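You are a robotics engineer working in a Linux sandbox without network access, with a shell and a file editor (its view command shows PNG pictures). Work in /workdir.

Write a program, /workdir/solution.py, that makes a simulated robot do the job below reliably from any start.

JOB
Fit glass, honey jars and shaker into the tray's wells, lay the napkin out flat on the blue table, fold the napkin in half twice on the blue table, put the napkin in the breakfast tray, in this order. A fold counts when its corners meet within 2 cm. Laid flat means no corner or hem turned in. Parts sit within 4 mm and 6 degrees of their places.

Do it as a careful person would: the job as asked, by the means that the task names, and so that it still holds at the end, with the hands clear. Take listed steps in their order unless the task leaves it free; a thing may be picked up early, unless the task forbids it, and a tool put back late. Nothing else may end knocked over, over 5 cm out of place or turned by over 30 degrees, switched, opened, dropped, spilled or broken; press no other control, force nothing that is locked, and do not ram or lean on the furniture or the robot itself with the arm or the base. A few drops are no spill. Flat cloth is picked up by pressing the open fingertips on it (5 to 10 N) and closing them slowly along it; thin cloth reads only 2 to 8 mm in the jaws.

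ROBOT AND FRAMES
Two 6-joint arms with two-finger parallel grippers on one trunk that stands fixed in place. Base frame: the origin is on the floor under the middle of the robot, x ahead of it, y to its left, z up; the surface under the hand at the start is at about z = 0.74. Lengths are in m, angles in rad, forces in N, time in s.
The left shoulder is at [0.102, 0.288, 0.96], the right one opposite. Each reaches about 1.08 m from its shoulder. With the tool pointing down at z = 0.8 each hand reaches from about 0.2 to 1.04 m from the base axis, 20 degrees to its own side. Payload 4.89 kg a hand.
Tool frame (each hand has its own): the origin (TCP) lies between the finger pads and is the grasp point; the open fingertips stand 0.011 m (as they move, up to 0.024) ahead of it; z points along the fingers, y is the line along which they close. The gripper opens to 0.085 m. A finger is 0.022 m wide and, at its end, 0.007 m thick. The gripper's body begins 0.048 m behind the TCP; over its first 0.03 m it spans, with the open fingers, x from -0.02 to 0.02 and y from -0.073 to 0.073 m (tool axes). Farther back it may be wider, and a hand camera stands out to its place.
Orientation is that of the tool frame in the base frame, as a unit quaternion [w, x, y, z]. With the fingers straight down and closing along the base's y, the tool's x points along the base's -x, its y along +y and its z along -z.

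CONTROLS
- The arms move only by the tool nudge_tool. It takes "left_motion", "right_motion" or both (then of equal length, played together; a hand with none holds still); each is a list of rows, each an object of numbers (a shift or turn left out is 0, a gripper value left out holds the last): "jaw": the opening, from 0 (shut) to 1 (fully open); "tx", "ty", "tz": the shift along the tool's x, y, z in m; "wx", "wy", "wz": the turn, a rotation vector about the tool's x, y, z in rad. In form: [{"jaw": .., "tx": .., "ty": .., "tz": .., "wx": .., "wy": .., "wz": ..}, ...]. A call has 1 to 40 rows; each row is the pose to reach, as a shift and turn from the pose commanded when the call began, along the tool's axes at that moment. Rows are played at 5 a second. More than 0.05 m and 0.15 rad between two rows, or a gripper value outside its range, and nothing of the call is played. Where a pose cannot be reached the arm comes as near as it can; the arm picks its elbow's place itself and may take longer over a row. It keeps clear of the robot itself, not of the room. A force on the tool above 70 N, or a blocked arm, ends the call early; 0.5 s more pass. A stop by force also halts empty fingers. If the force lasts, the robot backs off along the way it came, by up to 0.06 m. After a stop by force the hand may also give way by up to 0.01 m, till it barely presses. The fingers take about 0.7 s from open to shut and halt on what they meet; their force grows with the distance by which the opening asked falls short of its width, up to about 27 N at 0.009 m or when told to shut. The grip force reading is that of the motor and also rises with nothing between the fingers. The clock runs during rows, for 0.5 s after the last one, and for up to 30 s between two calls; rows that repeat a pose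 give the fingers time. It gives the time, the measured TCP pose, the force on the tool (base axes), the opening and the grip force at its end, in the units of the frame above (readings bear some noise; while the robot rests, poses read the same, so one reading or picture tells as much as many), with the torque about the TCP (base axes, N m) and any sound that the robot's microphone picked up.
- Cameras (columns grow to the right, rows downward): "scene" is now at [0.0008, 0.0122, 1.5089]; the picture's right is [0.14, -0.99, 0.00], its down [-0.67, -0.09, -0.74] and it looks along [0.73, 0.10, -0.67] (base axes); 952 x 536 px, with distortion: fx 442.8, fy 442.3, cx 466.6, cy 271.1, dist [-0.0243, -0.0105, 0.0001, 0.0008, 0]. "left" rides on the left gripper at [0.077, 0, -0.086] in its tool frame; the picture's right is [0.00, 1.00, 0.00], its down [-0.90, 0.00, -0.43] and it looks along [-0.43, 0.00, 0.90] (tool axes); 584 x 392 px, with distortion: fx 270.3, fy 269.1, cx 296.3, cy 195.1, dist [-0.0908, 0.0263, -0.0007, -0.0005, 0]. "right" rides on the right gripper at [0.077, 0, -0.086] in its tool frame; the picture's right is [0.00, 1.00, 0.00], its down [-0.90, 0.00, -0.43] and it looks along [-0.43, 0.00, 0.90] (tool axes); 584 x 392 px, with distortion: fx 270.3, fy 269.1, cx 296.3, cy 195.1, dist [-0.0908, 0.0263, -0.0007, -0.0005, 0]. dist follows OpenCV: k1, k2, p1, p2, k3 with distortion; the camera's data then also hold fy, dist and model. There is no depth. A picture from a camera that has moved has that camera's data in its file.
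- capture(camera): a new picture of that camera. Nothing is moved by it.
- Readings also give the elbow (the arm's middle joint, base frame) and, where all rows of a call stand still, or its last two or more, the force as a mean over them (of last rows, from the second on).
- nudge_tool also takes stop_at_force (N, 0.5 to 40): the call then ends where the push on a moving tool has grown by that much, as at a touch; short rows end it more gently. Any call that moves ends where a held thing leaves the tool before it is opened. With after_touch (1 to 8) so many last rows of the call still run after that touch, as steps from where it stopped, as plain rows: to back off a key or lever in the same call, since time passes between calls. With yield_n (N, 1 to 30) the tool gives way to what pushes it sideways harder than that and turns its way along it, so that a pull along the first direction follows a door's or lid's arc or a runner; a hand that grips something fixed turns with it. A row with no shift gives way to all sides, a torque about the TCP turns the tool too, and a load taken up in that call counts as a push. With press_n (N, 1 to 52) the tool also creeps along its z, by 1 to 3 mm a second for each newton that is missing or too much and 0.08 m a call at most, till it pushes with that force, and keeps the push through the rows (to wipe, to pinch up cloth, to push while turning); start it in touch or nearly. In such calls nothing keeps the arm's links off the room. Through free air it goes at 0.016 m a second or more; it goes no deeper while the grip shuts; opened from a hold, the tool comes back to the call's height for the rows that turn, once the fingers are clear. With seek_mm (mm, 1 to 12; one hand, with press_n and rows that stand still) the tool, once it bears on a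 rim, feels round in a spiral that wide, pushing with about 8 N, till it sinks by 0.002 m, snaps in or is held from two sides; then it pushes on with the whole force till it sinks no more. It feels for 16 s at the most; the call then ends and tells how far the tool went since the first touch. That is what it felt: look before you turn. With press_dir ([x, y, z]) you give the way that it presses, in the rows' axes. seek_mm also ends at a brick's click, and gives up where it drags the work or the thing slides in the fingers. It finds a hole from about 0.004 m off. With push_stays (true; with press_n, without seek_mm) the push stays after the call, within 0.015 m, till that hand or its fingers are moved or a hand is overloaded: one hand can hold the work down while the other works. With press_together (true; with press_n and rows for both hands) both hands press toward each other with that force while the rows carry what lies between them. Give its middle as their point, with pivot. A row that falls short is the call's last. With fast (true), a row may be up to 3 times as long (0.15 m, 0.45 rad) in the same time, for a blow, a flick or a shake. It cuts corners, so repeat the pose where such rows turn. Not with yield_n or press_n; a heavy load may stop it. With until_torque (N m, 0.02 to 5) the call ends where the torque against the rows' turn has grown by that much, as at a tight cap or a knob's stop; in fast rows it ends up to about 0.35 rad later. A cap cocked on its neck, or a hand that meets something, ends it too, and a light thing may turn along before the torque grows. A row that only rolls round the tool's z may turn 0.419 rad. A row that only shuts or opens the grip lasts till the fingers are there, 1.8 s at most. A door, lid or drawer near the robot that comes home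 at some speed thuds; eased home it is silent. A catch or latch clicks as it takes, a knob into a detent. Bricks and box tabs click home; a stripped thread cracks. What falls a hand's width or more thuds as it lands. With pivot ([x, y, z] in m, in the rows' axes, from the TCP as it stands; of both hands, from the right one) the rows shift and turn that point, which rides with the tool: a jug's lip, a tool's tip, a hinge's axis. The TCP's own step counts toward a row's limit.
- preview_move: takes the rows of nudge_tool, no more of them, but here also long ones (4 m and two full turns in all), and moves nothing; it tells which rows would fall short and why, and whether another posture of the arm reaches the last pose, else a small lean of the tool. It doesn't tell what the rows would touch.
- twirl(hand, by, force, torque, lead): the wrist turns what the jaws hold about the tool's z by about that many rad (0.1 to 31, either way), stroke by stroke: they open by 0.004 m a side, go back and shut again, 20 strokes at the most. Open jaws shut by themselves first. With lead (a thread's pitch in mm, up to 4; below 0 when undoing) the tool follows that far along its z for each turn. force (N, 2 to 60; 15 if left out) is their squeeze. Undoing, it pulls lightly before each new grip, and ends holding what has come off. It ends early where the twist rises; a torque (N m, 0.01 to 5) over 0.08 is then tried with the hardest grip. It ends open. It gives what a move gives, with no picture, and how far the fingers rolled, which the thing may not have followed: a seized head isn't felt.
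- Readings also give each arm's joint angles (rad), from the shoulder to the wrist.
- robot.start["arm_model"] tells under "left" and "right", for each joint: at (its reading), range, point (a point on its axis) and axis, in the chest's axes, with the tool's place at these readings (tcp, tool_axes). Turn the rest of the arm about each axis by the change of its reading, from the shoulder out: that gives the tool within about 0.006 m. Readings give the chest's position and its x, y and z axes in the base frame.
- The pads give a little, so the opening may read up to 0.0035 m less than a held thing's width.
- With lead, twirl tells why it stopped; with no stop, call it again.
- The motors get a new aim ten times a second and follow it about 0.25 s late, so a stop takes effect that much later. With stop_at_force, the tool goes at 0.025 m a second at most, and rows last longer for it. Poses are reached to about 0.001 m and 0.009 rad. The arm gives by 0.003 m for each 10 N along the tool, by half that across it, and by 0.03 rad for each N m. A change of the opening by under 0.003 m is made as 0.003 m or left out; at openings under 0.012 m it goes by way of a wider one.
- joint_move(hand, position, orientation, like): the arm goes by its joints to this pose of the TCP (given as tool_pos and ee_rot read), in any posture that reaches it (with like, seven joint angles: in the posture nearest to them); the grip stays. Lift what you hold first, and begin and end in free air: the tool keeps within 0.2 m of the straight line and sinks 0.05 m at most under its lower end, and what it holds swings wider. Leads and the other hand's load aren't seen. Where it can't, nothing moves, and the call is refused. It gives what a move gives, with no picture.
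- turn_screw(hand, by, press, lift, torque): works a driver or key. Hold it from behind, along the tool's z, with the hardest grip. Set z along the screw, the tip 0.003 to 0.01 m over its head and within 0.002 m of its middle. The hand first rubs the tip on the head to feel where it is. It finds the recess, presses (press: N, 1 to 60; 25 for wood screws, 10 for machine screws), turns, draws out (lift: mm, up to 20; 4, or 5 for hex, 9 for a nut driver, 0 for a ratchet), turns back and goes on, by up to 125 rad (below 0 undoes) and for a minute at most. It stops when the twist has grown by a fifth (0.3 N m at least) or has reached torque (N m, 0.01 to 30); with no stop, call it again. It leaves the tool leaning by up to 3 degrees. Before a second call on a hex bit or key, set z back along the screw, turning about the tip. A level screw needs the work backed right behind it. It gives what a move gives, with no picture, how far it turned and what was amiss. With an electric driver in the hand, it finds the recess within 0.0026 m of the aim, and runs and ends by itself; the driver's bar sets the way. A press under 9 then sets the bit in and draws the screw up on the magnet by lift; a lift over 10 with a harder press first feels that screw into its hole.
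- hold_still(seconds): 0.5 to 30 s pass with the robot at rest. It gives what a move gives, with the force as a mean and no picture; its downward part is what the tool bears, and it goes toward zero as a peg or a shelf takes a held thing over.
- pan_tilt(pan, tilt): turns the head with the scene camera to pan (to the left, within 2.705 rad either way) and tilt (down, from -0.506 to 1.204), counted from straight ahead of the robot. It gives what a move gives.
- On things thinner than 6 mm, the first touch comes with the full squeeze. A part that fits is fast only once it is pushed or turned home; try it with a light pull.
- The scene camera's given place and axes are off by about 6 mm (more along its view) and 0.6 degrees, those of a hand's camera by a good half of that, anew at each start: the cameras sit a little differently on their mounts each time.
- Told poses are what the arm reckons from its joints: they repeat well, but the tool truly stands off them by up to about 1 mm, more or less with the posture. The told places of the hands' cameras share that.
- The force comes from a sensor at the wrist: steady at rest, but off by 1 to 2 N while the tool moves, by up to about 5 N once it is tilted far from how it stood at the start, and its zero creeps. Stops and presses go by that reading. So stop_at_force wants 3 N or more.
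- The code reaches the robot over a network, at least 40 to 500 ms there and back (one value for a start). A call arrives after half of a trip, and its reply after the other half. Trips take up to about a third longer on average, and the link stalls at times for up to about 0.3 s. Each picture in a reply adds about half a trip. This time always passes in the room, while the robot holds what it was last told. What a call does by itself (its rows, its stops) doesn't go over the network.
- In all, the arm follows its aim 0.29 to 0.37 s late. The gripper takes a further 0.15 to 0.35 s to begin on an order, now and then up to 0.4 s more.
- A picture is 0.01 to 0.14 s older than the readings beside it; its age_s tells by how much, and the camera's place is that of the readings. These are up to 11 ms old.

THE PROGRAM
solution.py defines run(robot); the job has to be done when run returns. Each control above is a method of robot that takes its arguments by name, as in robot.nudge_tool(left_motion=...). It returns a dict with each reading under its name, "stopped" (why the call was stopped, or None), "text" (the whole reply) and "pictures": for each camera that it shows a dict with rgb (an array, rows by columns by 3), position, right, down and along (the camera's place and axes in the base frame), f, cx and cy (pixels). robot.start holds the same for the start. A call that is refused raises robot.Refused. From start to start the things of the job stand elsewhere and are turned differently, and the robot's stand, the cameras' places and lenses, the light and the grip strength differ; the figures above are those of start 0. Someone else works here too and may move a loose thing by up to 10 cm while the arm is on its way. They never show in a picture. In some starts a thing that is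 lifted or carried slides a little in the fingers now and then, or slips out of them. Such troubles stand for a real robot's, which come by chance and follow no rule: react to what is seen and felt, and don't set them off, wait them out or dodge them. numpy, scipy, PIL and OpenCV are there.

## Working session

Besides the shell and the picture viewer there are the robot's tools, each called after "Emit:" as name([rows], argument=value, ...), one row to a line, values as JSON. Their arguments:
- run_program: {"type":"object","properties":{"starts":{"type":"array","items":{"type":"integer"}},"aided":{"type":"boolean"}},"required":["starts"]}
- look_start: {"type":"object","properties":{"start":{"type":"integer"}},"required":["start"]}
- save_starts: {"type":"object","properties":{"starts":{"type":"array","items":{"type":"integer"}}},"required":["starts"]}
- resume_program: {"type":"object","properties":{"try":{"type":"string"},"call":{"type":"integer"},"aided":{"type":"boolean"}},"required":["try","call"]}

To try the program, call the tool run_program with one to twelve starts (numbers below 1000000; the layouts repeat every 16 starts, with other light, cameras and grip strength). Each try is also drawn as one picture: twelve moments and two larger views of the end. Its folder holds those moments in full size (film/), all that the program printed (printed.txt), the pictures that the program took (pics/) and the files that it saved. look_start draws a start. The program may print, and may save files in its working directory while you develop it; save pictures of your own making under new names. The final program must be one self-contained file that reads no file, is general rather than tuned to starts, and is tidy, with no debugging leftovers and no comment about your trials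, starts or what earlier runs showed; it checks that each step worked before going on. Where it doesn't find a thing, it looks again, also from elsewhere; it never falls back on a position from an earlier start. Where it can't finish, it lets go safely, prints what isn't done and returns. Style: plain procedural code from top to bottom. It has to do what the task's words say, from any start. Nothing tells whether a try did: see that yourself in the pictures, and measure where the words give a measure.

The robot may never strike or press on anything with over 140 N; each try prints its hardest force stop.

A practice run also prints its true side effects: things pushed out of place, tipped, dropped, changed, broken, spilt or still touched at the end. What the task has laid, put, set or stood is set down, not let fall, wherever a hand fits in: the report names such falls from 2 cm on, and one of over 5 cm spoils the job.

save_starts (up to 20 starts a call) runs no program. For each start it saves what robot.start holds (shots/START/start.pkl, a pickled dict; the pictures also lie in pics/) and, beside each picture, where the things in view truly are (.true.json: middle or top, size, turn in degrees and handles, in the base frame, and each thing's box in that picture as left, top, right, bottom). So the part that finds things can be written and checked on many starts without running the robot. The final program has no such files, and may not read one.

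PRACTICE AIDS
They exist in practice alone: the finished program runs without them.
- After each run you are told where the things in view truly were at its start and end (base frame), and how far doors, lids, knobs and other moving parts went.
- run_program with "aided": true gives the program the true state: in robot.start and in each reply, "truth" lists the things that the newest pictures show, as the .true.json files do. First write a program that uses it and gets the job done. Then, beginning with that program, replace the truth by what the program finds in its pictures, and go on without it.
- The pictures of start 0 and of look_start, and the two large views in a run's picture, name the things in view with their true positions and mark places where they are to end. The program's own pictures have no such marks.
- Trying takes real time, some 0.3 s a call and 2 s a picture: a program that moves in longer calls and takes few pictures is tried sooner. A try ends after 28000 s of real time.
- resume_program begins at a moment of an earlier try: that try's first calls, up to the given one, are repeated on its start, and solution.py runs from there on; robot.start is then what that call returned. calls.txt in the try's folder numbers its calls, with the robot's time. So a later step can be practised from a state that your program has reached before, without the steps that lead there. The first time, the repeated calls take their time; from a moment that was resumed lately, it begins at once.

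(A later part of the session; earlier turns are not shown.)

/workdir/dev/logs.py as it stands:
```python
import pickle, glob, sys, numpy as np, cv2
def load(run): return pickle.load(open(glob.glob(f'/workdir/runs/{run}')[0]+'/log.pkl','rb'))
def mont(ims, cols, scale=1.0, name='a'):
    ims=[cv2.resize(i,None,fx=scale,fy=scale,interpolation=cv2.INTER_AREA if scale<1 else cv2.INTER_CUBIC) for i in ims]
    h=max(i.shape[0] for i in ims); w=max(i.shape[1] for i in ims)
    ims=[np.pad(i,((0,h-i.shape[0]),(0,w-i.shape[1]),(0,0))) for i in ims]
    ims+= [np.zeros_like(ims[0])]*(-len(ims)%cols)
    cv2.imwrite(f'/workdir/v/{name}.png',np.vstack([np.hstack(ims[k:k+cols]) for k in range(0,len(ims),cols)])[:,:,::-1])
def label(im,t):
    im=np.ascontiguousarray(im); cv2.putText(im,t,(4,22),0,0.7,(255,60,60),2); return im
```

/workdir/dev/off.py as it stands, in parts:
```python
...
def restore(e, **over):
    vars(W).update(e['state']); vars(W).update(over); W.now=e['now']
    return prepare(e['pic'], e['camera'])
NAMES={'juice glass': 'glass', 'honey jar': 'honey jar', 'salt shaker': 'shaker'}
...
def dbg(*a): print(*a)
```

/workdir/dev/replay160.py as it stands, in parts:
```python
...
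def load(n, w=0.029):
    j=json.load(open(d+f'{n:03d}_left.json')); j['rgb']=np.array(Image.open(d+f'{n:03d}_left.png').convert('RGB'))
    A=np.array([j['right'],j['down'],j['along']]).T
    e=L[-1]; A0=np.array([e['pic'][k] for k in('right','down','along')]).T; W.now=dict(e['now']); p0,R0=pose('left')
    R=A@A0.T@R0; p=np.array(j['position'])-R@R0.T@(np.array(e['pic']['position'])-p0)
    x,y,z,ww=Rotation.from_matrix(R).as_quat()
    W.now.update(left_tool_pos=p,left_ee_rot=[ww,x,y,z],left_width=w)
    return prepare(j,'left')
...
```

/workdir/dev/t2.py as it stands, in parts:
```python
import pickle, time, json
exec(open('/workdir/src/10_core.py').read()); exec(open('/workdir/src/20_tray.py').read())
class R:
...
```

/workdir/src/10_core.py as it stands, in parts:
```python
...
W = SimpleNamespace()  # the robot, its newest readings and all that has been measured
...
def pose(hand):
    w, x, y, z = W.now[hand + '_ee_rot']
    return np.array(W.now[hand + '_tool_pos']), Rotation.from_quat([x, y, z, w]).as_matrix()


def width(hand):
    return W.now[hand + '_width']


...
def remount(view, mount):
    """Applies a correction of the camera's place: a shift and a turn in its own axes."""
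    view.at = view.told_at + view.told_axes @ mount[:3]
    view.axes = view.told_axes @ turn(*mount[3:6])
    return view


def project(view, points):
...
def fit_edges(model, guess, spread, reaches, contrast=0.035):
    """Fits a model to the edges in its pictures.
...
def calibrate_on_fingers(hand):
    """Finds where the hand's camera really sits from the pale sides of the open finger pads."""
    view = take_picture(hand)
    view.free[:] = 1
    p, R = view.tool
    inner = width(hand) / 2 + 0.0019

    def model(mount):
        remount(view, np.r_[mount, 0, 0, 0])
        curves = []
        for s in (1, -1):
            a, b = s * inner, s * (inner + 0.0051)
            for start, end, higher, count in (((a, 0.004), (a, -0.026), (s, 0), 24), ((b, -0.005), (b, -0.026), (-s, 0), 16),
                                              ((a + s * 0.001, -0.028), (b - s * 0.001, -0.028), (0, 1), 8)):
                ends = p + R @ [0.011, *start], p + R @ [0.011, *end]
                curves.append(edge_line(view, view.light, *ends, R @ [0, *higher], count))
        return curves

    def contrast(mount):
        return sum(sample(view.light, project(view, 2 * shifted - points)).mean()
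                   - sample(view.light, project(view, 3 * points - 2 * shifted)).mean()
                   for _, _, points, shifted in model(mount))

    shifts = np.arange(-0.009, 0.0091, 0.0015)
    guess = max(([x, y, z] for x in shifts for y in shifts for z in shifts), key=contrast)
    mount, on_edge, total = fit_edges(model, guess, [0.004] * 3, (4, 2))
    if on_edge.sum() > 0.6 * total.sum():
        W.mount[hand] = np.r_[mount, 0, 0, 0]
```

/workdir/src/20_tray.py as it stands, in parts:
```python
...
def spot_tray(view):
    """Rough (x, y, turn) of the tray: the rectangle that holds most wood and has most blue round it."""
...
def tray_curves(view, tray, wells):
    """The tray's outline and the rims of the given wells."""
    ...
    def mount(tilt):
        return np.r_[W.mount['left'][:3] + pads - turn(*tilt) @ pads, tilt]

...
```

Emit:
run_program(starts=[82,81,87,98,93,99], aided=true)

```text
start 82: the program ran to its end; ended at 347 s after 236 calls; force stops 0; side effects: none; picture: runs/070_start82/film.png
truly, at the start (base frame, m): breakfast tray middle [0.929, 0.425, 0.755], turned -178.0 degrees; juice glass middle [0.927, 0.227, 0.783], turned -107.0 degrees; honey jar middle [0.836, 0.25, 0.77], turned -87.0 degrees; honey jar middle [0.882, 0.143, 0.77], turned -139.0 degrees; salt shaker middle [0.767, 0.15, 0.773], turned -91.0 degrees; napkin middle [0.823, -0.12, 0.759], its own corners [[0.855, -0.084, 0.74], [0.915, -0.179, 0.743], [0.846, -0.227, 0.741], [0.706, -0.003, 0.742]], 25% lying open; blue table top [0.89, 0.1, 0.74], turned 0.0 degrees; breakfast tray top [0.891, 0.424, 0.746], turned -178.0 degrees
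truly, at the end (base frame, m): breakfast tray middle [0.929, 0.425, 0.755], turned -178.0 degrees; juice glass middle [1.054, 0.343, 0.789], turned -96.0 degrees; honey jar middle [1.05, 0.41, 0.776], turned -144.0 degrees; honey jar middle [1.048, 0.471, 0.776], turned -136.0 degrees; salt shaker middle [1.047, 0.526, 0.779], turned -68.0 degrees; napkin middle [0.823, -0.12, 0.759], its own corners [[0.855, -0.084, 0.74], [0.915, -0.179, 0.743], [0.846, -0.227, 0.741], [0.706, -0.003, 0.742]], 25% lying open; blue table top [0.89, 0.1, 0.74], turned 0.0 degrees; breakfast tray top [0.891, 0.424, 0.746], turned -178.0 degrees; burner grate middle [0.917, 0.877, 0.965], turned 0.0 degrees; burner cap middle [0.918, 0.878, 0.954], turned 0.0 degrees
truly, parts that move: back right burner knob turns from 0 (shut) to 180 (open) degrees: 0 at the start, 0 to 0 on the way, 0 at the end
items 235; items only
The job is done.

start 81: the program ran to its end; ended at 235 s after 182 calls; force stops 0; side effects: none; picture: runs/070_start81/film.png
truly, at the start (base frame, m): breakfast tray middle [0.824, 0.42, 0.755], turned -180.0 degrees; juice glass middle [0.888, 0.234, 0.783], turned -92.0 degrees; honey jar middle [0.807, 0.241, 0.77], turned -82.0 degrees; honey jar middle [0.872, 0.114, 0.77], turned -109.0 degrees; salt shaker middle [0.797, 0.173, 0.773], turned -79.0 degrees; napkin middle [0.823, -0.12, 0.759], its own corners [[0.855, -0.084, 0.74], [0.915, -0.179, 0.743], [0.846, -0.227, 0.741], [0.706, -0.003, 0.742]], 25% lying open; blue table top [0.89, 0.1, 0.74], turned 0.0 degrees; breakfast tray top [0.786, 0.42, 0.746], turned -180.0 degrees
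truly, at the end (base frame, m): breakfast tray middle [0.826, 0.42, 0.755], turned -180.0 degrees; juice glass middle [0.859, 0.355, 0.774], turned -111.0 degrees; honey jar middle [0.807, 0.241, 0.77], turned -82.0 degrees; honey jar middle [0.872, 0.114, 0.77], turned -109.0 degrees; salt shaker middle [0.797, 0.173, 0.773], turned -79.0 degrees; napkin middle [0.823, -0.12, 0.759], its own corners [[0.855, -0.084, 0.74], [0.915, -0.179, 0.743], [0.846, -0.227, 0.741], [0.706, -0.003, 0.742]], 25% lying open; blue table top [0.89, 0.1, 0.74], turned 0.0 degrees; breakfast tray top [0.788, 0.419, 0.746], turned -180.0 degrees
truly, parts that move: back right burner knob turns from 0 (shut) to 180 (open) degrees: 0 at the start, 0 to 0 on the way, 0 at the end
Stopped: the glass is not in its well. Not done: fit glass, honey jars and shaker into the tray's wells; lay the napkin out flat; fold the napkin twice; put the napkin in the tray; leave the tray in its place.

start 87: the program ran to its end; ended at 241 s after 189 calls; force stops 0; side effects: none; picture: runs/070_start87/film.png
truly, at the start (base frame, m): breakfast tray middle [0.826, 0.418, 0.755], turned 177.0 degrees; juice glass middle [0.902, 0.219, 0.783], turned -95.0 degrees; honey jar middle [0.783, 0.238, 0.77], turned -75.0 degrees; honey jar middle [0.894, 0.091, 0.77], turned -116.0 degrees; salt shaker middle [0.773, 0.12, 0.773], turned -110.0 degrees; napkin middle [0.823, -0.12, 0.759], its own corners [[0.855, -0.084, 0.74], [0.915, -0.179, 0.743], [0.846, -0.227, 0.741], [0.706, -0.003, 0.742]], 25% lying open; blue table top [0.89, 0.1, 0.74], turned 0.0 degrees; breakfast tray top [0.788, 0.419, 0.746], turned 177.0 degrees
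truly, at the end (base frame, m): breakfast tray middle [0.826, 0.417, 0.755], turned 177.0 degrees; juice glass middle [0.944, 0.326, 0.789], turned -89.0 degrees; honey jar middle [0.946, 0.393, 0.776], turned -165.0 degrees; honey jar middle [0.948, 0.455, 0.776], turned 10.0 degrees; salt shaker middle [0.951, 0.51, 0.779], turned 34.0 degrees; napkin middle [0.823, -0.12, 0.759], its own corners [[0.855, -0.084, 0.74], [0.915, -0.179, 0.743], [0.846, -0.227, 0.741], [0.706, -0.003, 0.742]], 25% lying open; blue table top [0.89, 0.1, 0.74], turned 0.0 degrees; breakfast tray top [0.788, 0.419, 0.746], turned 177.0 degrees; burner grate middle [0.917, 0.877, 0.965], turned 0.0 degrees; burner cap middle [0.918, 0.878, 0.954], turned 0.0 degrees
truly, parts that move: back right burner knob turns from 0 (shut) to 180 (open) degrees: 0 at the start, 0 to 0 on the way, 0 at the end
items 188; items only
The job is done.

start 98: the program ran to its end; ended at 25 s after 21 calls; force stops 0; side effects: none; picture: runs/070_start98/film.png
truly, at the start (base frame, m): breakfast tray middle [0.929, 0.425, 0.755], turned -178.0 degrees; juice glass middle [0.927, 0.227, 0.783], turned -107.0 degrees; honey jar middle [0.836, 0.25, 0.77], turned -87.0 degrees; honey jar middle [0.882, 0.143, 0.77], turned -139.0 degrees; salt shaker middle [0.767, 0.15, 0.773], turned -91.0 degrees; napkin middle [0.823, -0.12, 0.759], its own corners [[0.855, -0.084, 0.74], [0.915, -0.179, 0.743], [0.846, -0.227, 0.741], [0.706, -0.003, 0.742]], 25% lying open; blue table top [0.89, 0.1, 0.74], turned 0.0 degrees; breakfast tray top [0.891, 0.424, 0.746], turned -178.0 degrees
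truly, at the end (base frame, m): breakfast tray middle [0.929, 0.425, 0.755], turned -178.0 degrees; juice glass middle [0.927, 0.227, 0.783], turned -107.0 degrees; honey jar middle [0.836, 0.25, 0.77], turned -87.0 degrees; honey jar middle [0.882, 0.143, 0.77], turned -139.0 degrees; salt shaker middle [0.767, 0.15, 0.773], turned -91.0 degrees; napkin middle [0.823, -0.12, 0.759], its own corners [[0.855, -0.084, 0.74], [0.915, -0.179, 0.743], [0.846, -0.227, 0.741], [0.706, -0.003, 0.742]], 25% lying open; blue table top [0.89, 0.1, 0.74], turned 0.0 degrees; breakfast tray top [0.891, 0.424, 0.746], turned -178.0 degrees
truly, parts that move: back right burner knob turns from 0 (shut) to 180 (open) degrees: 0 at the start, 0 to 0 on the way, 0 at the end
Stopped: the tray was not found. Not done: fit glass, honey jars and shaker into the tray's wells; lay the napkin out flat; fold the napkin twice; put the napkin in the tray; leave the tray in its place.

start 93: the program ran to its end; ended at 247 s after 186 calls; force stops 0; side effects: none; picture: runs/070_start93/film.png
truly, at the start (base frame, m): breakfast tray middle [0.82, 0.413, 0.755], turned -176.0 degrees; juice glass middle [0.926, 0.216, 0.783], turned -89.0 degrees; honey jar middle [0.819, 0.229, 0.77], turned -86.0 degrees; honey jar middle [0.906, 0.118, 0.77], turned -108.0 degrees; salt shaker middle [0.758, 0.17, 0.773], turned -61.0 degrees; napkin middle [0.823, -0.12, 0.759], its own corners [[0.855, -0.084, 0.74], [0.915, -0.179, 0.743], [0.846, -0.227, 0.741], [0.706, -0.003, 0.742]], 25% lying open; blue table top [0.89, 0.1, 0.74], turned 0.0 degrees; breakfast tray top [0.782, 0.41, 0.746], turned -176.0 degrees
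truly, at the end (base frame, m): breakfast tray middle [0.82, 0.413, 0.755], turned -176.0 degrees; juice glass middle [0.947, 0.335, 0.789], turned -84.0 degrees; honey jar middle [0.943, 0.402, 0.776], turned -131.0 degrees; honey jar middle [0.938, 0.463, 0.776], turned 30.0 degrees; salt shaker middle [0.934, 0.517, 0.779], turned 88.0 degrees; napkin middle [0.823, -0.12, 0.759], its own corners [[0.855, -0.084, 0.74], [0.915, -0.179, 0.743], [0.846, -0.227, 0.741], [0.706, -0.003, 0.742]], 25% lying open; blue table top [0.89, 0.1, 0.74], turned 0.0 degrees; breakfast tray top [0.782, 0.41, 0.746], turned -176.0 degrees; burner grate middle [0.917, 0.877, 0.965], turned 0.0 degrees; burner grate middle [0.684, 0.877, 0.965], turned 0.0 degrees; burner cap middle [0.685, 0.878, 0.954], turned 0.0 degrees
truly, parts that move: back right burner knob turns from 0 (shut) to 180 (open) degrees: 0 at the start, 0 to 0 on the way, 0 at the end
items 185; items only
The job is done.

start 99: the program ran to its end; ended at 379 s after 250 calls; force stops 0; side effects: none; picture: runs/070_start99/film.png
truly, at the start (base frame, m): breakfast tray middle [0.87, 0.425, 0.755], turned 179.0 degrees; juice glass middle [0.891, 0.237, 0.783], turned -89.0 degrees; honey jar middle [0.82, 0.222, 0.77], turned -90.0 degrees; honey jar middle [0.905, 0.093, 0.77], turned -81.0 degrees; salt shaker middle [0.785, 0.137, 0.773], turned -116.0 degrees; napkin middle [0.823, -0.12, 0.759], its own corners [[0.855, -0.084, 0.74], [0.915, -0.179, 0.743], [0.846, -0.227, 0.741], [0.706, -0.003, 0.742]], 25% lying open; blue table top [0.89, 0.1, 0.74], turned 0.0 degrees; breakfast tray top [0.832, 0.425, 0.746], turned 179.0 degrees
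truly, at the end (base frame, m): breakfast tray middle [0.871, 0.424, 0.755], turned 179.0 degrees; juice glass middle [0.991, 0.335, 0.789], turned -89.0 degrees; honey jar middle [0.992, 0.404, 0.776], turned 164.0 degrees; honey jar middle [0.993, 0.463, 0.776], turned 111.0 degrees; salt shaker middle [0.994, 0.519, 0.779], turned 0.0 degrees; napkin middle [0.823, -0.12, 0.759], its own corners [[0.855, -0.084, 0.74], [0.915, -0.179, 0.743], [0.846, -0.227, 0.741], [0.706, -0.003, 0.742]], 25% lying open; blue table top [0.89, 0.1, 0.74], turned 0.0 degrees; breakfast tray top [0.833, 0.425, 0.746], turned 179.0 degrees; burner grate middle [0.917, 0.877, 0.965], turned 0.0 degrees; burner cap middle [0.918, 0.878, 0.954], turned 0.0 degrees
truly, parts that move: back right burner knob turns from 0 (shut) to 180 (open) degrees: 0 at the start, 0 to 0 on the way, 0 at the end
items 249; items only
The job is done.
```

```bash
cd /workdir; sed -n '/^\[17\]/,/^\[62\]/p' runs/070_start81/dev.txt | sed 's/; honey.*//; s/<fit_into_well<do_the_job//; s/stopped in row \([0-9]*\) (left hand): \(.\{24\}\).*/STOP\1 \2/' | grep -v "find_tray" | cut -c1-170 | head -48; cut -c1-120 runs/070_start98/dev.txt | tail -13
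```

```text
[17] nudge 8 survey t 23.7  l [0.7113, 0.1674, 0.9555] w 0.0851 
[18] PIC 11 left survey break [0.824, 0.42] z 0.74; juice [0.888, 0.234] z 0.74
[19] nudge 5 fit_into_well t 26.7  l [0.8873, 0.2358, 0.9309] w 0.0851 
[20] nudge 2 grasp_thing t 27.9  l [0.8881, 0.2372, 0.8755] w 0.0764 
[21] PIC 12 left grasp_thing break [0.824, 0.42] z 0.74; juice [0.888, 0.234] z 0.74
[22] nudge 1 grasp_thing t 29.2  l [0.8867, 0.2359, 0.8446] w 0.0764 
[23] nudge 1 grasp_thing t 31.7 {'stop_at_force': 6} l [0.8862, 0.2359, 0.8035] w 0.0764 
[24] PIC 13 left grasp_thing break [0.824, 0.42] z 0.74; juice [0.888, 0.234] z 0.74
[25] nudge 1 set_jaws t 34.0  l [0.8861, 0.2358, 0.8034] w 0.056 
[26] PIC 14 left grasp_thing break [0.824, 0.42] z 0.74; juice [0.888, 0.235] z 0.74
[27] nudge 3 carry_to_tray t 35.6  l [0.8702, 0.2462, 0.8121] w 0.056 
[28] PIC 15 left carry_to_tray break [0.824, 0.42] z 0.74; juice [0.872, 0.245] z 0.749
edge kept glass [-0.0, 0.0001, 0.0] 0.09849999845027924
[29] nudge 7 carry_to_tray t 38.1  l [0.8659, 0.3517, 0.8495] w 0.056 
[30] PIC 16 left carry_to_tray break [0.824, 0.42] z 0.74; juice [0.868, 0.351] z 0.786
edge kept glass [0.0001, 0.0001, 0.0] 0.10140000283718109
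tray fit [0.8242, 0.4202, 0.014]
FORCED
[31] nudge 18 lower_foot t 42.5 {'stop_at_force': 5} l [0.8662, 0.3516, 0.8093] w 0.0557 STOP17 the force on the tool ch
[32] nudge 1 set_jaws t 43.9  l [0.8661, 0.3515, 0.8094] w 0.0633 
[33] nudge 2 let_go t 45.1  l [0.866, 0.3515, 0.8797] w 0.0633 
[37] nudge 5 fit_into_well t 49.3  l [0.9001, 0.3378, 0.8463] w 0.0851 
[38] PIC 19 left fit_into_well<do_the_job break [0.824, 0.42] z 0.74; juice [0.868, 0.351] z 0.746
[39] nudge 4 survey t 51.2  l [0.8093, 0.4026, 0.9556] w 0.0851 
[40] PIC 20 left survey break [0.824, 0.42] z 0.74; juice [0.868, 0.351] z 0.746
[41] nudge 2 fit_into_well t 53.4  l [0.8681, 0.3524, 0.9303] w 0.0851 
[42] nudge 2 grasp_thing t 55.2  l [0.8689, 0.3511, 0.8749] w 0.0759 
[43] PIC 21 left grasp_thing break [0.824, 0.42] z 0.74; juice [0.868, 0.351] z 0.746
[44] nudge 1 grasp_thing t 56.5  l [0.8669, 0.3519, 0.8504] w 0.0759 
[45] nudge 1 grasp_thing t 58.9 {'stop_at_force': 6} l [0.8669, 0.3526, 0.81] w 0.0759 
[46] PIC 22 left grasp_thing break [0.824, 0.42] z 0.74; juice [0.868, 0.351] z 0.746
[47] nudge 1 set_jaws t 61.3  l [0.8669, 0.3525, 0.8102] w 0.0563 
[48] PIC 23 left grasp_thing break [0.824, 0.42] z 0.74; juice [0.868, 0.352] z 0.746
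[49] nudge 2 carry_to_tray t 62.7  l [0.8671, 0.3512, 0.8197] w 0.0563 
[50] PIC 24 left carry_to_tray break [0.824, 0.42] z 0.74; juice [0.868, 0.351] z 0.756
edge kept glass [-0.0006, 0.0001, 0.0] 0.1096000000834465
tray fit [0.8239, 0.4203, 0.0134]
[51] nudge 5 cross_to t 64.9  l [0.9441, 0.3359, 0.8406] w 0.0563 
[52] nudge 1 bring_foot t 65.9  l [0.9456, 0.3357, 0.8347] w 0.0563 
[53] nudge 1 bring_foot t 67.0  l [0.9449, 0.3355, 0.8331] w 0.0563 
[54] PIC 25 left insert_thing<insert_thing break [0.826, 0.42] z 0.74; juice [0.911, 0.342] z 0.747 TILT 49
edge kept glass [-0.0053, -0.0027, 0.0] 0.028300000354647636
[55] nudge 6 cross_to t 69.2  l [0.8674, 0.3514, 0.8583] w 0.0563 
[56] nudge 21 lower_foot t 72.8 {'stop_at_force': 5} l [0.8672, 0.3511, 0.8243] w 0.0563 STOP15 the force on the tool ch
[57] nudge 1 set_jaws t 74.7  l [0.8673, 0.3511, 0.8247] w 0.0627 
[58] nudge 2 let_go t 76.0  l [0.8669, 0.3512, 0.8799] w 0.0627 
[62] nudge 5 fit_into_well t 80.3  l [0.9018, 0.3386, 0.8455] w 0.0851 
[9] PIC 6 scene calibrate_on_tray<get_ready<do_the_job break [0.929, 0.425] z 0.74; juice [0.927, 0.227] z 0.74; honey [
[10] nudge 8 calibrate_on_tray t 13.0  l [0.8286, 0.4484, 0.9834] w 0.0852 
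[11] PIC 7 left calibrate_on_tray<get_ready<do_the_job break [0.929, 0.425] z 0.74; juice [0.927, 0.227] z 0.74; honey [
[12] PIC 8 scene find_tray<calibrate_on_tray<get_ready<do_the_job break [0.929, 0.425] z 0.74; juice [0.927, 0.227] z 0.
[13] nudge 21 find_tray t 18.8  l [0.8651, 0.4271, 0.9664] w 0.0852 
[14] PIC 9 left find_tray<calibrate_on_tray<get_ready<do_the_job break [0.929, 0.425] z 0.74; juice [0.927, 0.227] z 0.7
[15] PIC 10 scene find_tray<calibrate_on_tray<get_ready<do_the_job break [0.929, 0.425] z 0.74; juice [0.927, 0.227] z 0
[16] nudge 1 find_tray t 20.9  l [0.8296, 0.4252, 0.9852] w 0.0852 
[17] PIC 11 left find_tray<calibrate_on_tray<get_ready<do_the_job break [0.929, 0.425] z 0.74; juice [0.927, 0.227] z 0.
[18] PIC 12 scene find_tray<calibrate_on_tray<get_ready<do_the_job break [0.929, 0.425] z 0.74; juice [0.927, 0.227] z 0
[19] nudge 1 find_tray t 23.1  l [0.8005, 0.4269, 1.0059] w 0.0852 
[20] PIC 13 left find_tray<calibrate_on_tray<get_ready<do_the_job break [0.929, 0.425] z 0.74; juice [0.927, 0.227] z 0.
[21] nudge 1 let_go_safely t 24.6  l [0.8007, 0.4265, 1.0052] w 0.0852 r [0.4798, -0.4999, 1.0395] w 0.0852 
```

```bash
cd /workdir; python3 - <<'E'
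exec(open('/workdir/dev/off.py').read())
M=load('070_start81'); L=load('070_start98')
ims=[label(M[i]['pic']['rgb'],'81:%d'%i) for i in (24,25)]
for i in (9,):
    e=L[i]; v=restore(e); ims.append(label(e['pic']['rgb'],'98:%d'%i))
for i in (9,11,13):
    e=L[i]; v=restore(e); g=spot_tray(v); print(i,W.table.round(3).tolist(),W.mount['left'].round(4),W.gain['left'],g)
    if g is not None:
        tray,on,sight=fit_edges(lambda x: tray_curves(v,x,range(4)),g,[0.02,0.02,0.1],(8,4,2)); print('  ',tray.round(4),on,sight)
mont(ims,3,0.9,'a')
E
```

```text
9 [[0.58, -0.36], [1.165, 0.57]] [ 0.0018  0.0013 -0.0028  0.      0.      0.    ] [0.94343174 1.042096   1.0144722 ] [0.925      0.42       0.04363323]
   [0.922  0.4227 0.0269] [31  0  0  8 14 31 32 13] [32 27 23 22 40 40 40 40]
11 [[0.58, -0.36], [1.165, 0.57]] [ 0.0018  0.0013 -0.0028  0.      0.      0.    ] [0.94343174 1.042096   1.0144722 ] [0.925      0.42       0.04363323]
   [0.9209 0.4227 0.0264] [32  0  0  0 16 28 35 19] [32 29 23 25 40 40 40 40]
13 [[0.58, -0.36], [1.165, 0.57]] [ 0.0018  0.0013 -0.0028  0.      0.      0.    ] [0.94343174 1.042096   1.0144722 ] [0.925      0.42       0.04363323]
   [0.9202 0.424  0.0193] [27  0  0  9 18 37 30 15] [32 29 25 27 40 40 40 40]
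```

View /workdir/v/a.png

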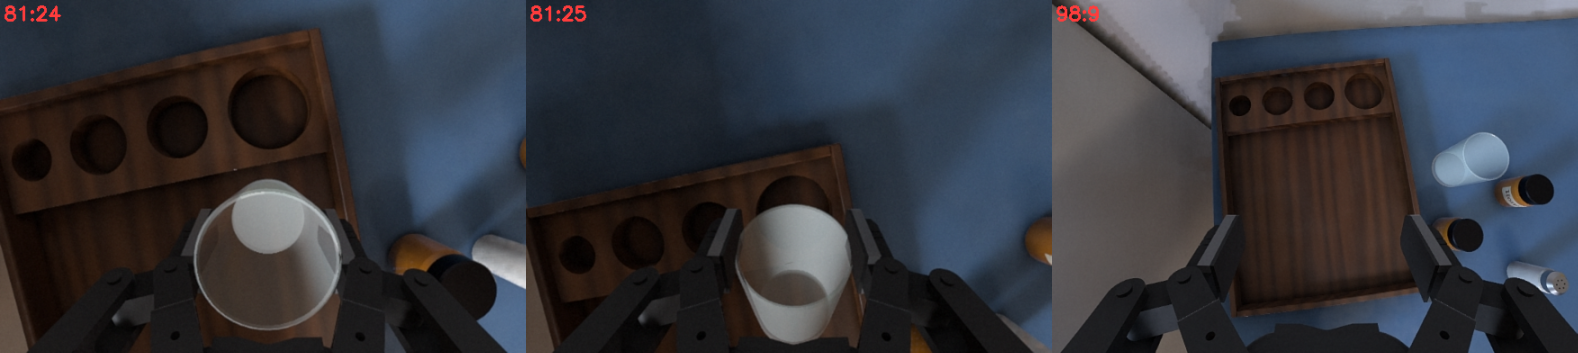

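```bash
cd /workdir; python3 - <<'E'
exec(open('/workdir/dev/off.py').read())
L=load('070_start98'); e=L[9]; v=restore(e); g=spot_tray(v)
tray,on,sight=fit_edges(lambda x: tray_curves(v,x,range(4)),g,[0.02,0.02,0.1],(8,4,2))
ims=[]
for t,base in ((tray,np.clip(v.rgb*1.8,0,255).astype(np.uint8)),(np.array([0.929,0.425,0.035]),np.repeat(np.clip((v.warmth+0.5)*255,0,255).astype(np.uint8)[...,None],3,2))):
    im=cv2.resize(base,None,fx=3,fy=3,interpolation=cv2.INTER_CUBIC)
    for _,_,pts,_ in tray_curves(v,t,range(4)):
        for q in project(v,pts): cv2.circle(im,(int(q[0]*3+1.5),int(q[1]*3+1.5)),1,(255,255,0),-1)
    ims.append(im[150:1100,500:1280])
mont(ims,2,0.85,'a')
for reaches in ((8,4,2),(12,8,4,2),(12,8,6,4,3,2)):
    print(reaches,*fit_edges(lambda x: tray_curves(v,x,range(4)),g,[0.02,0.02,0.1],reaches))
print(*fit_edges(lambda x: tray_curves(v,x,range(4)),[0.929,0.425,0.035],[0.02,0.02,0.1],(4,2)))
for r in ('070_start82','067_start66','064_start50'): print(load(r)[14]['state']['mount']['left'].round(4),load(r)[14]['state']['table_z'])
E
```

```text
(8, 4, 2) [0.92197945 0.42271657 0.02693801] [31  0  0  8 14 31 32 13] [32 27 23 22 40 40 40 40]
(12, 8, 4, 2) [0.92195836 0.42244607 0.0286261 ] [32  0  0  6 15 30 32 13] [32 27 23 22 40 40 40 40]
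(12, 8, 6, 4, 3, 2) [0.92193138 0.42225069 0.0293608 ] [32  0  0  1 14 29 33 14] [32 27 23 22 40 40 40 40]
[0.92184238 0.42284986 0.03052646] [32  0  0  1 23 35 30 20] [32 28 21 22 40 40 40 40]
[ 0.002   0.0012 -0.0048  0.0018  0.0003 -0.0043] 0.7401702289529903
[-0.0027  0.0008 -0.0071 -0.0013  0.0025 -0.0003] 0.7393854433017741
[ 0.0018  0.0004 -0.0002  0.0053  0.0008  0.0002] 0.740139635166704
```

View /workdir/v/a.png

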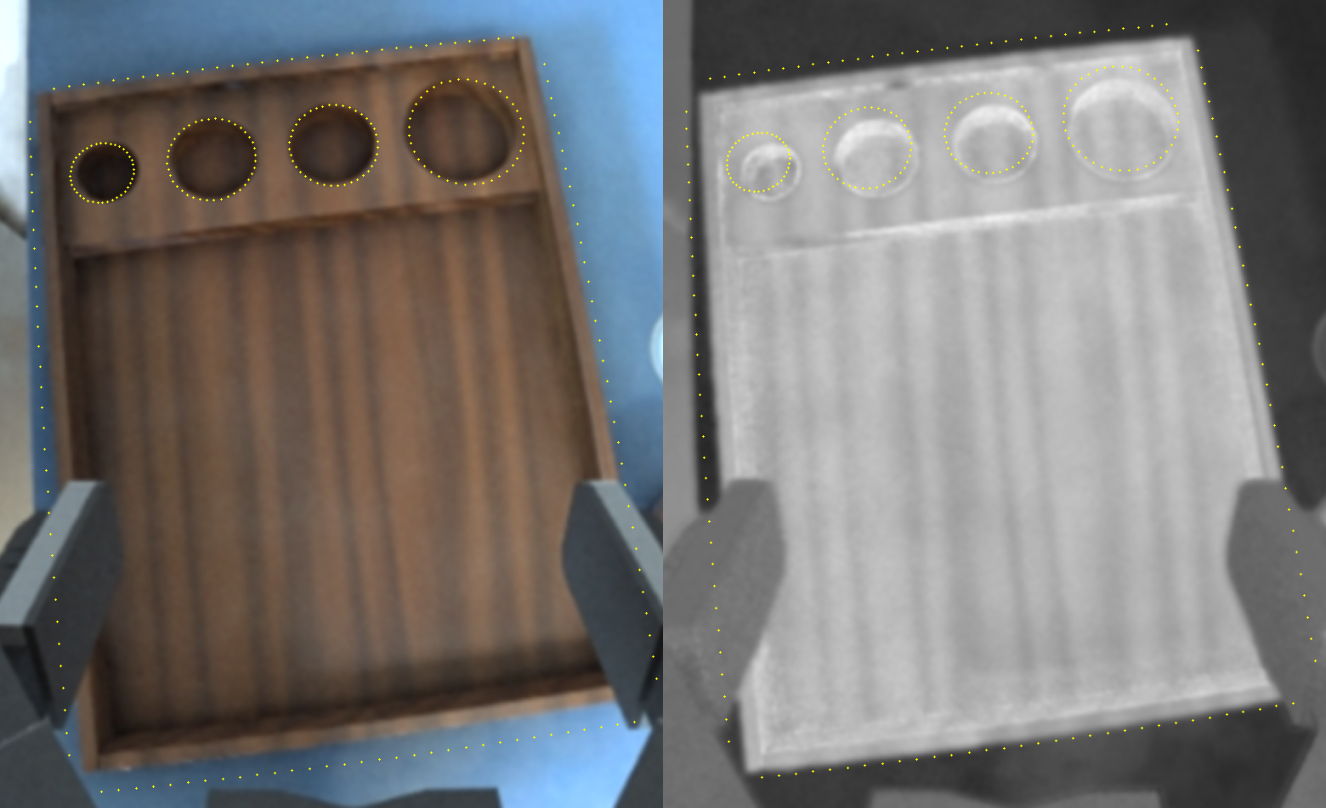

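```bash
cd /workdir; python3 - <<'E'
exec(open('/workdir/dev/off.py').read())
for r in ('070_start98','070_start82'):
    L=load(r); e=L[9]
    print([t for t in e['truth'] if 'tray' in t['name']][0], {k:v for k,v in e['pic'].items() if k in('f','fy','cx','cy','dist','age_s','position')}, e['now']['left_tool_pos'], e['now']['chest position'])
L=load('070_start98')
for i in (7,9,11,13):
    v=restore(L[i]); g=spot_tray(v)
    def model(x):
        W.table_z=x[3]; return tray_curves(v,x[:3],range(4))
    x,on,s=fit_edges(model,np.r_[g,0.74],[0.02,0.02,0.1,0.01],(8,4,2)); print(i,x.round(4),on,s)
import pickle,os
Z=[]
for d in sorted(glob.glob('/workdir/runs/0[4-7]*/states.pkl')):
    S=pickle.load(open(d,'rb')); 
    if not S: continue
    s=S[max(S)]
    if 'mount' in s and s['mount']['left'][3]!=0: Z.append(np.r_[s['table_z']-0.74,s['mount']['left']])
Z=np.array(Z); print(len(Z),'std',Z.std(0).round(4),'\nmin',Z.min(0).round(4),'\nmax',Z.max(0).round(4))
v=restore(L[1],mount={k:np.zeros(6) for k in('left','right','scene')}); print(L[1]['tag'])
v=restore(L[9]); im=cv2.resize(np.clip(L[1]['pic']['rgb']*2.0,0,255).astype(np.uint8),None,fx=2,fy=2,interpolation=cv2.INTER_CUBIC)
m=W.mount['left'].copy(); v=restore(L[1]); remount(v,m); p,R=pose('left'); inner=width('left')/2+0.0019
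for s in (1,-1):
    for y in (inner,inner+0.0051):
        for q in project(v,p+np.linspace([0.011,s*y,0.004],[0.011,s*y,-0.028],12)@R.T): cv2.circle(im,(int(q[0]*2+1),int(q[1]*2+1)),1,(255,255,0),-1)
mont([im[380:720]],1,1.0,'a')
E
```

```text
{'name': 'breakfast tray', 'centre': [0.929, 0.425, 0.755], 'size': [0.332, 0.26, 0.03], 'yaw': -178.0, 'tilt': 0, 'foot_top_z': [0.74, 0.77]} {'position': array([0.8804, 0.4258, 1.0785]), 'f': 270.3, 'cx': 296.3, 'cy': 195.1, 'fy': 269.1, 'dist': array([-0.0908,  0.0263, -0.0007, -0.0005,  0.    ]), 'age_s': 0.101} [0.8651, 0.4271, 0.9664] [-0.0001, 0.0002, 0.96]
{'name': 'breakfast tray', 'centre': [0.929, 0.425, 0.755], 'size': [0.332, 0.26, 0.03], 'yaw': -178.0, 'tilt': 0, 'foot_top_z': [0.74, 0.77]} {'position': array([0.8943, 0.426 , 1.0806]), 'f': 270.3, 'cx': 296.3, 'cy': 195.1, 'fy': 269.1, 'dist': array([-0.0908,  0.0263, -0.0007, -0.0005,  0.    ]), 'age_s': 0.041} [0.8805, 0.4272, 0.9668] [0.0003, -0.0, 0.96]
7 [0.9336 0.4302 0.0328 0.7318] [23 32 32 26  0 40 40 40] [24 32 32 26  1 40 40 40]
9 [0.9278 0.4221 0.0339 0.7301] [32 28 21 22 38 40 40 40] [32 28 23 22 40 40 40 40]
11 [0.9276 0.4225 0.0336 0.73  ] [32 29 22 25 38 40 40 40] [32 29 24 25 40 40 40 40]
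13 [0.9276 0.4223 0.0338 0.7294] [32 29 27 28 40 40 40 38] [32 29 30 28 40 40 40 40]
81 std [0.0007 0.0026 0.0022 0.0043 0.0035 0.0031 0.0057] 
min [-0.0025 -0.0048 -0.0032 -0.0099 -0.0088 -0.0046 -0.0115] 
max [0.003  0.0051 0.0066 0.0068 0.008  0.008  0.0279]
calibrate_on_fingers<get_ready<do_the_job
```

View /workdir/v/a.png

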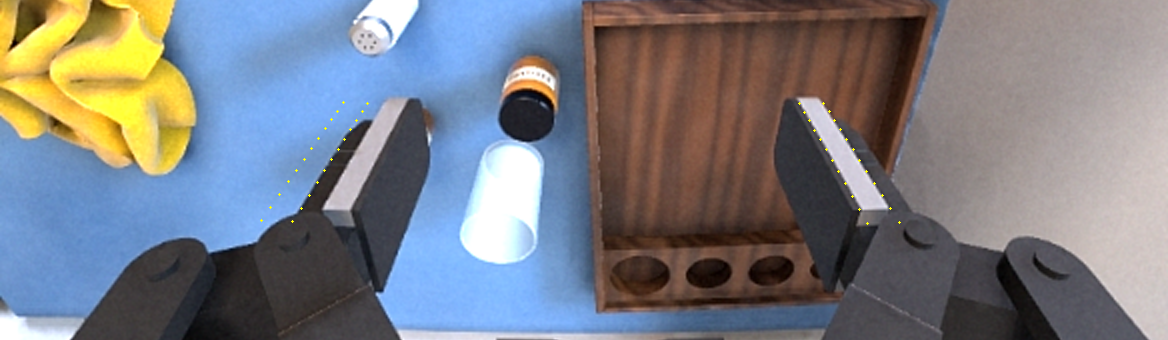

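```bash
cd /workdir; python3 - <<'E'
p='src/10_core.py'; s=open(p).read()
a=s[s.index("    shifts = np.arange(-0.009, 0.0091, 0.0015)"):]
b='''    across, along = np.arange(-0.0105, 0.011, 0.0015), np.arange(-0.02, 0.021, 0.002)
    guess = max(product(across, across, along), key=contrast)
    mount, on_edge, total = fit_edges(model, guess, [0.004] * 3, (4, 2))
    dbg('fingers', hand, mount, on_edge, total)
    if (on_edge.reshape(2, -1).sum(1) > 0.55 * total.reshape(2, -1).sum(1)).all():
        W.mount[hand] = np.r_[mount, 0, 0, 0]
'''
print(repr(a[-200:])); open(p,'w').write(s.replace(a,b))
E
cat > dev/fingers.py <<'E'
exec(open('/workdir/dev/off.py').read())
import pickle, os
from multiprocessing import Pool
def job(d):
    global dbg,take_picture
    out=[]; L=pickle.load(open(d+'/log.pkl','rb'))
    for i,e in enumerate(L[:6]):
        if not e['tag'].startswith('calibrate_on_fingers'): continue
        v=restore(e); got=[]; dbg=lambda *a:got.append(a); take_picture=lambda h:v
        t=time.time(); calibrate_on_fingers(e['camera']); t=time.time()-t
        _,h,m,on,tot=got[0]; out.append((d[-11:],h,m,L[i+1]['state']['mount'][h][:3],on.reshape(2,-1).sum(1),t))
    return out
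seen={}
for d in sorted(glob.glob('/workdir/runs/0[3-7]*')):
    if os.path.exists(d+'/log.pkl'): seen[d.split('_')[-1]]=d
with Pool(2) as P: R=sum(P.map(job,sorted(seen.values())),[])
print(len(R),'time',np.mean([r[5] for r in R]),'min on',sorted(int(r[4].min()) for r in R)[:10],'of 48; range',np.min([r[2] for r in R],0).round(4),np.max([r[2] for r in R],0).round(4))
for r in R:
    if np.linalg.norm(r[2]-r[3])>0.0005 or r[4].min()<33: print(r[0],r[1],r[2].round(4),r[3].round(4),r[4])
E
OMP_NUM_THREADS=1 timeout 575 python3 dev/fingers.py 2>&1 | tail -20
```

```text
'shifts for z in shifts), key=contrast)\n    mount, on_edge, total = fit_edges(model, guess, [0.004] * 3, (4, 2))\n    if on_edge.sum() > 0.6 * total.sum():\n        W.mount[hand] = np.r_[mount, 0, 0, 0]\n'
064_start56 left [-0.0017 -0.0102  0.0201] [-0.0016  0.0024 -0.0047] [14 14]
064_start57 left [-0.0081 -0.0105  0.0203] [-0.004   0.0031  0.0043] [13  7]
064_start58 left [ 0.0025 -0.011   0.0177] [ 0.0027 -0.     -0.0055] [ 9 14]
064_start59 left [-0.0064 -0.0103  0.0201] [-0.002   0.0016 -0.0092] [7 8]
064_start60 left [ 0.0032 -0.0107  0.0202] [0.0004 0.002  0.003 ] [ 4 16]
start160012 left [ 0.0021 -0.0111  0.0195] [0.0045 0.002  0.001 ] [9 1]
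067_start61 left [-0.0057 -0.0089  0.0212] [-0.0029 -0.0001 -0.0068] [11 10]
067_start62 left [ 0.0009 -0.0093  0.02  ] [ 0.002   0.0036 -0.0016] [10  3]
067_start62 right [-0.0089 -0.0099  0.0204] [-0.0023  0.0032 -0.0098] [11  6]
067_start63 right [ 0.0005 -0.0099  0.0206] [-0.0035  0.0056 -0.0109] [7 5]
067_start65 left [-0.0009 -0.0104  0.0214] [-0.0009 -0.0007  0.0018] [17 19]
068_start70 left [-0.0004 -0.0092  0.0208] [0.     0.0009 0.0013] [12 11]
068_start71 left [0.0005 0.0014 0.001 ] [0.0005 0.0007 0.0023] [48 48]
068_start72 left [-0.001  -0.0093  0.0195] [0.0007 0.0029 0.0004] [14  3]
068_start73 right [-0.0014 -0.0102  0.0198] [-0.0014  0.0009 -0.0028] [15 14]
068_start74 left [-0.0018 -0.01    0.0192] [ 0.0032 -0.0003 -0.0077] [11  7]
068_start74 right [ 0.0037 -0.0015  0.0021] [ 0.0037 -0.0018  0.0026] [39 34]
070_start82 left [ 0.0001 -0.0095  0.0202] [ 0.0022  0.0011 -0.0048] [10 12]
070_start87 right [-0.      0.0007  0.0051] [-0.      0.0021  0.0021] [25 27]
070_start98 left [-0.0073 -0.0105  0.0207] [ 0.0018  0.0013 -0.0028] [13  9]
```

```bash
cd /workdir; cat > dev/slides.py <<'E'
exec(open('/workdir/dev/off.py').read())
import pickle, os
for d in sorted(glob.glob('/workdir/runs/0[3-7]*')):
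    if not os.path.exists(d+'/log.pkl') or 'edge kept' not in open(d+'/dev.txt').read(): continue
    L=pickle.load(open(d+'/log.pkl','rb')); ref=None
    for i,e in enumerate(L):
        tag=e['tag'].split('<')[0]
        if tag not in('grasp_thing','carry_to_tray','insert_thing') or not e['truth']: continue
        p=np.array(e['now']['left_tool_pos']); ts=[t for t in e['truth'] if t['name'] in NAMES]
        if not ts: continue
        t=min(ts,key=lambda t:np.linalg.norm(t['centre'][:2]-p[:2])); dz=p[2]-t['centre'][2]
        if tag=='grasp_thing': ref=dz; n=0; done=False; continue
        n+=1
        if ref is not None and not done and (abs(dz-ref)>0.0025 or t['tilt']>3):
            done=True; print(d[-12:],i,tag[:6],n,t['name'][:5],'down %.0f'%(1e3*(dz-ref)),'tilt',t['tilt'],'foot %.0f'%(1e3*(t['foot_top_z'][0]-0.74)),'w',e['now']['left_width'])
E
python3 dev/slides.py
```

```text
s/035_start1 50 carry_ 2 honey down 3 tilt 1 foot 42 w 0.0408
s/035_start1 64 carry_ 1 salt  down 8 tilt 1 foot 0 w 0.0295
/035_start14 22 carry_ 2 honey down 40 tilt 0 foot 6 w 0.0157
s/036_start3 32 carry_ 2 honey down 4 tilt 0 foot 42 w 0.0405
s/037_start1 32 carry_ 2 honey down 3 tilt 1 foot 41 w 0.0404
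s/037_start4 45 carry_ 2 salt  down 5 tilt 0 foot 43 w 0.0296
s/037_start5 31 carry_ 1 honey down 10 tilt 2 foot 0 w 0.0407
s/038_start7 16 carry_ 2 juice down 6 tilt 1 foot 40 w 0.0557
s/038_start8 15 carry_ 1 juice down 45 tilt 0 foot 0 w 0.0
s/038_start8 23 carry_ 1 juice down 46 tilt 0 foot 0 w 0.0
s/038_start9 25 insert 3 honey down 5 tilt 0 foot 24 w 0.0403
/051_start25 24 carry_ 2 honey down 18 tilt 7 foot 27 w 0.041
/051_start25 54 carry_ 2 salt  down 4 tilt 0 foot 42 w 0.0296
/051_start30 36 carry_ 2 honey down 6 tilt 3 foot 39 w 0.0408
/051_start34 31 carry_ 1 honey down 10 tilt 0 foot 0 w 0.0407
/064_start51 37 carry_ 1 honey down 9 tilt 0 foot 0 w 0.0406
/064_start54 24 carry_ 2 honey down 20 tilt 7 foot 23 w 0.041
/064_start57 31 carry_ 1 honey down 3 tilt 3 foot 4 w 0.0409
/064_start60 31 carry_ 1 honey down 10 tilt 0 foot 0 w 0.0408
_start160012 39 carry_ 1 salt  down 8 tilt 1 foot 0 w 0.0296
/067_start65 52 carry_ 1 honey down 10 tilt 0 foot 0 w 0.042
/067_start66 15 carry_ 1 juice down 10 tilt 0 foot 0 w 0.0572
/067_start66 58 carry_ 1 honey down 9 tilt 0 foot 0 w 0.0408
/068_start71 67 carry_ 1 honey down 9 tilt 0 foot 0 w 0.0407
/068_start73 67 carry_ 2 honey down 4 tilt 3 foot 40 w 0.0408
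/068_start74 25 carry_ 1 juice down 11 tilt 0 foot 6 w 0.0571
/069_start76 37 carry_ 1 honey down 3 tilt 0 foot 6 w 0.0405
/069_start76 83 carry_ 1 salt  down 8 tilt 0 foot 0 w 0.0297
/069_start76 95 insert 2 salt  down 15 tilt 2 foot 15 w 0.03
/069_start82 35 carry_ 1 honey down 3 tilt 0 foot 6 w 0.0403
/069_start82 49 insert 3 honey down 3 tilt 1 foot 27 w 0.0408
/069_start88 38 carry_ 2 honey down 3 tilt 1 foot 42 w 0.0407
/070_start81 25 insert 2 juice down 11 tilt 49 foot 7 w 0.0563
/070_start82 33 carry_ 2 honey down 5 tilt 0 foot 40 w 0.0403
/070_start82 68 insert 2 honey down 4 tilt 2 foot 24 w 0.0408
/070_start99 41 insert 2 honey down 4 tilt 1 foot 26 w 0.0409
/070_start99 47 carry_ 1 honey down 9 tilt 1 foot 0 w 0.0403
/070_start99 73 insert 2 honey down 24 tilt 0 foot 6 w 0.0
```

```bash
cd /workdir && ls && wc -l src/*.py && diff src/10_core.py src_bak_065/10_core.py
```

```text
dev
pics
runs
shots
solution.py
src
src_bak_040
src_bak_051
src_bak_065
start0
v
  350 src/10_core.py
  156 src/20_tray.py
  345 src/30_items.py
  122 src/40_outline.py
   87 src/50_handling.py
  366 src/60_napkin.py
   78 src/90_run.py
 1504 total
345,346c345,346
<     across, along = np.arange(-0.0105, 0.011, 0.0015), np.arange(-0.02, 0.021, 0.002)
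<     guess = max(product(across, across, along), key=contrast)
---
>     shifts = np.arange(-0.009, 0.0091, 0.0015)
>     guess = max(([x, y, z] for x in shifts for y in shifts for z in shifts), key=contrast)
348,349c348
<     dbg('fingers', hand, mount, on_edge, total)
<     if (on_edge.reshape(2, -1).sum(1) > 0.55 * total.reshape(2, -1).sum(1)).all():
---
>     if on_edge.sum() > 0.6 * total.sum():
```

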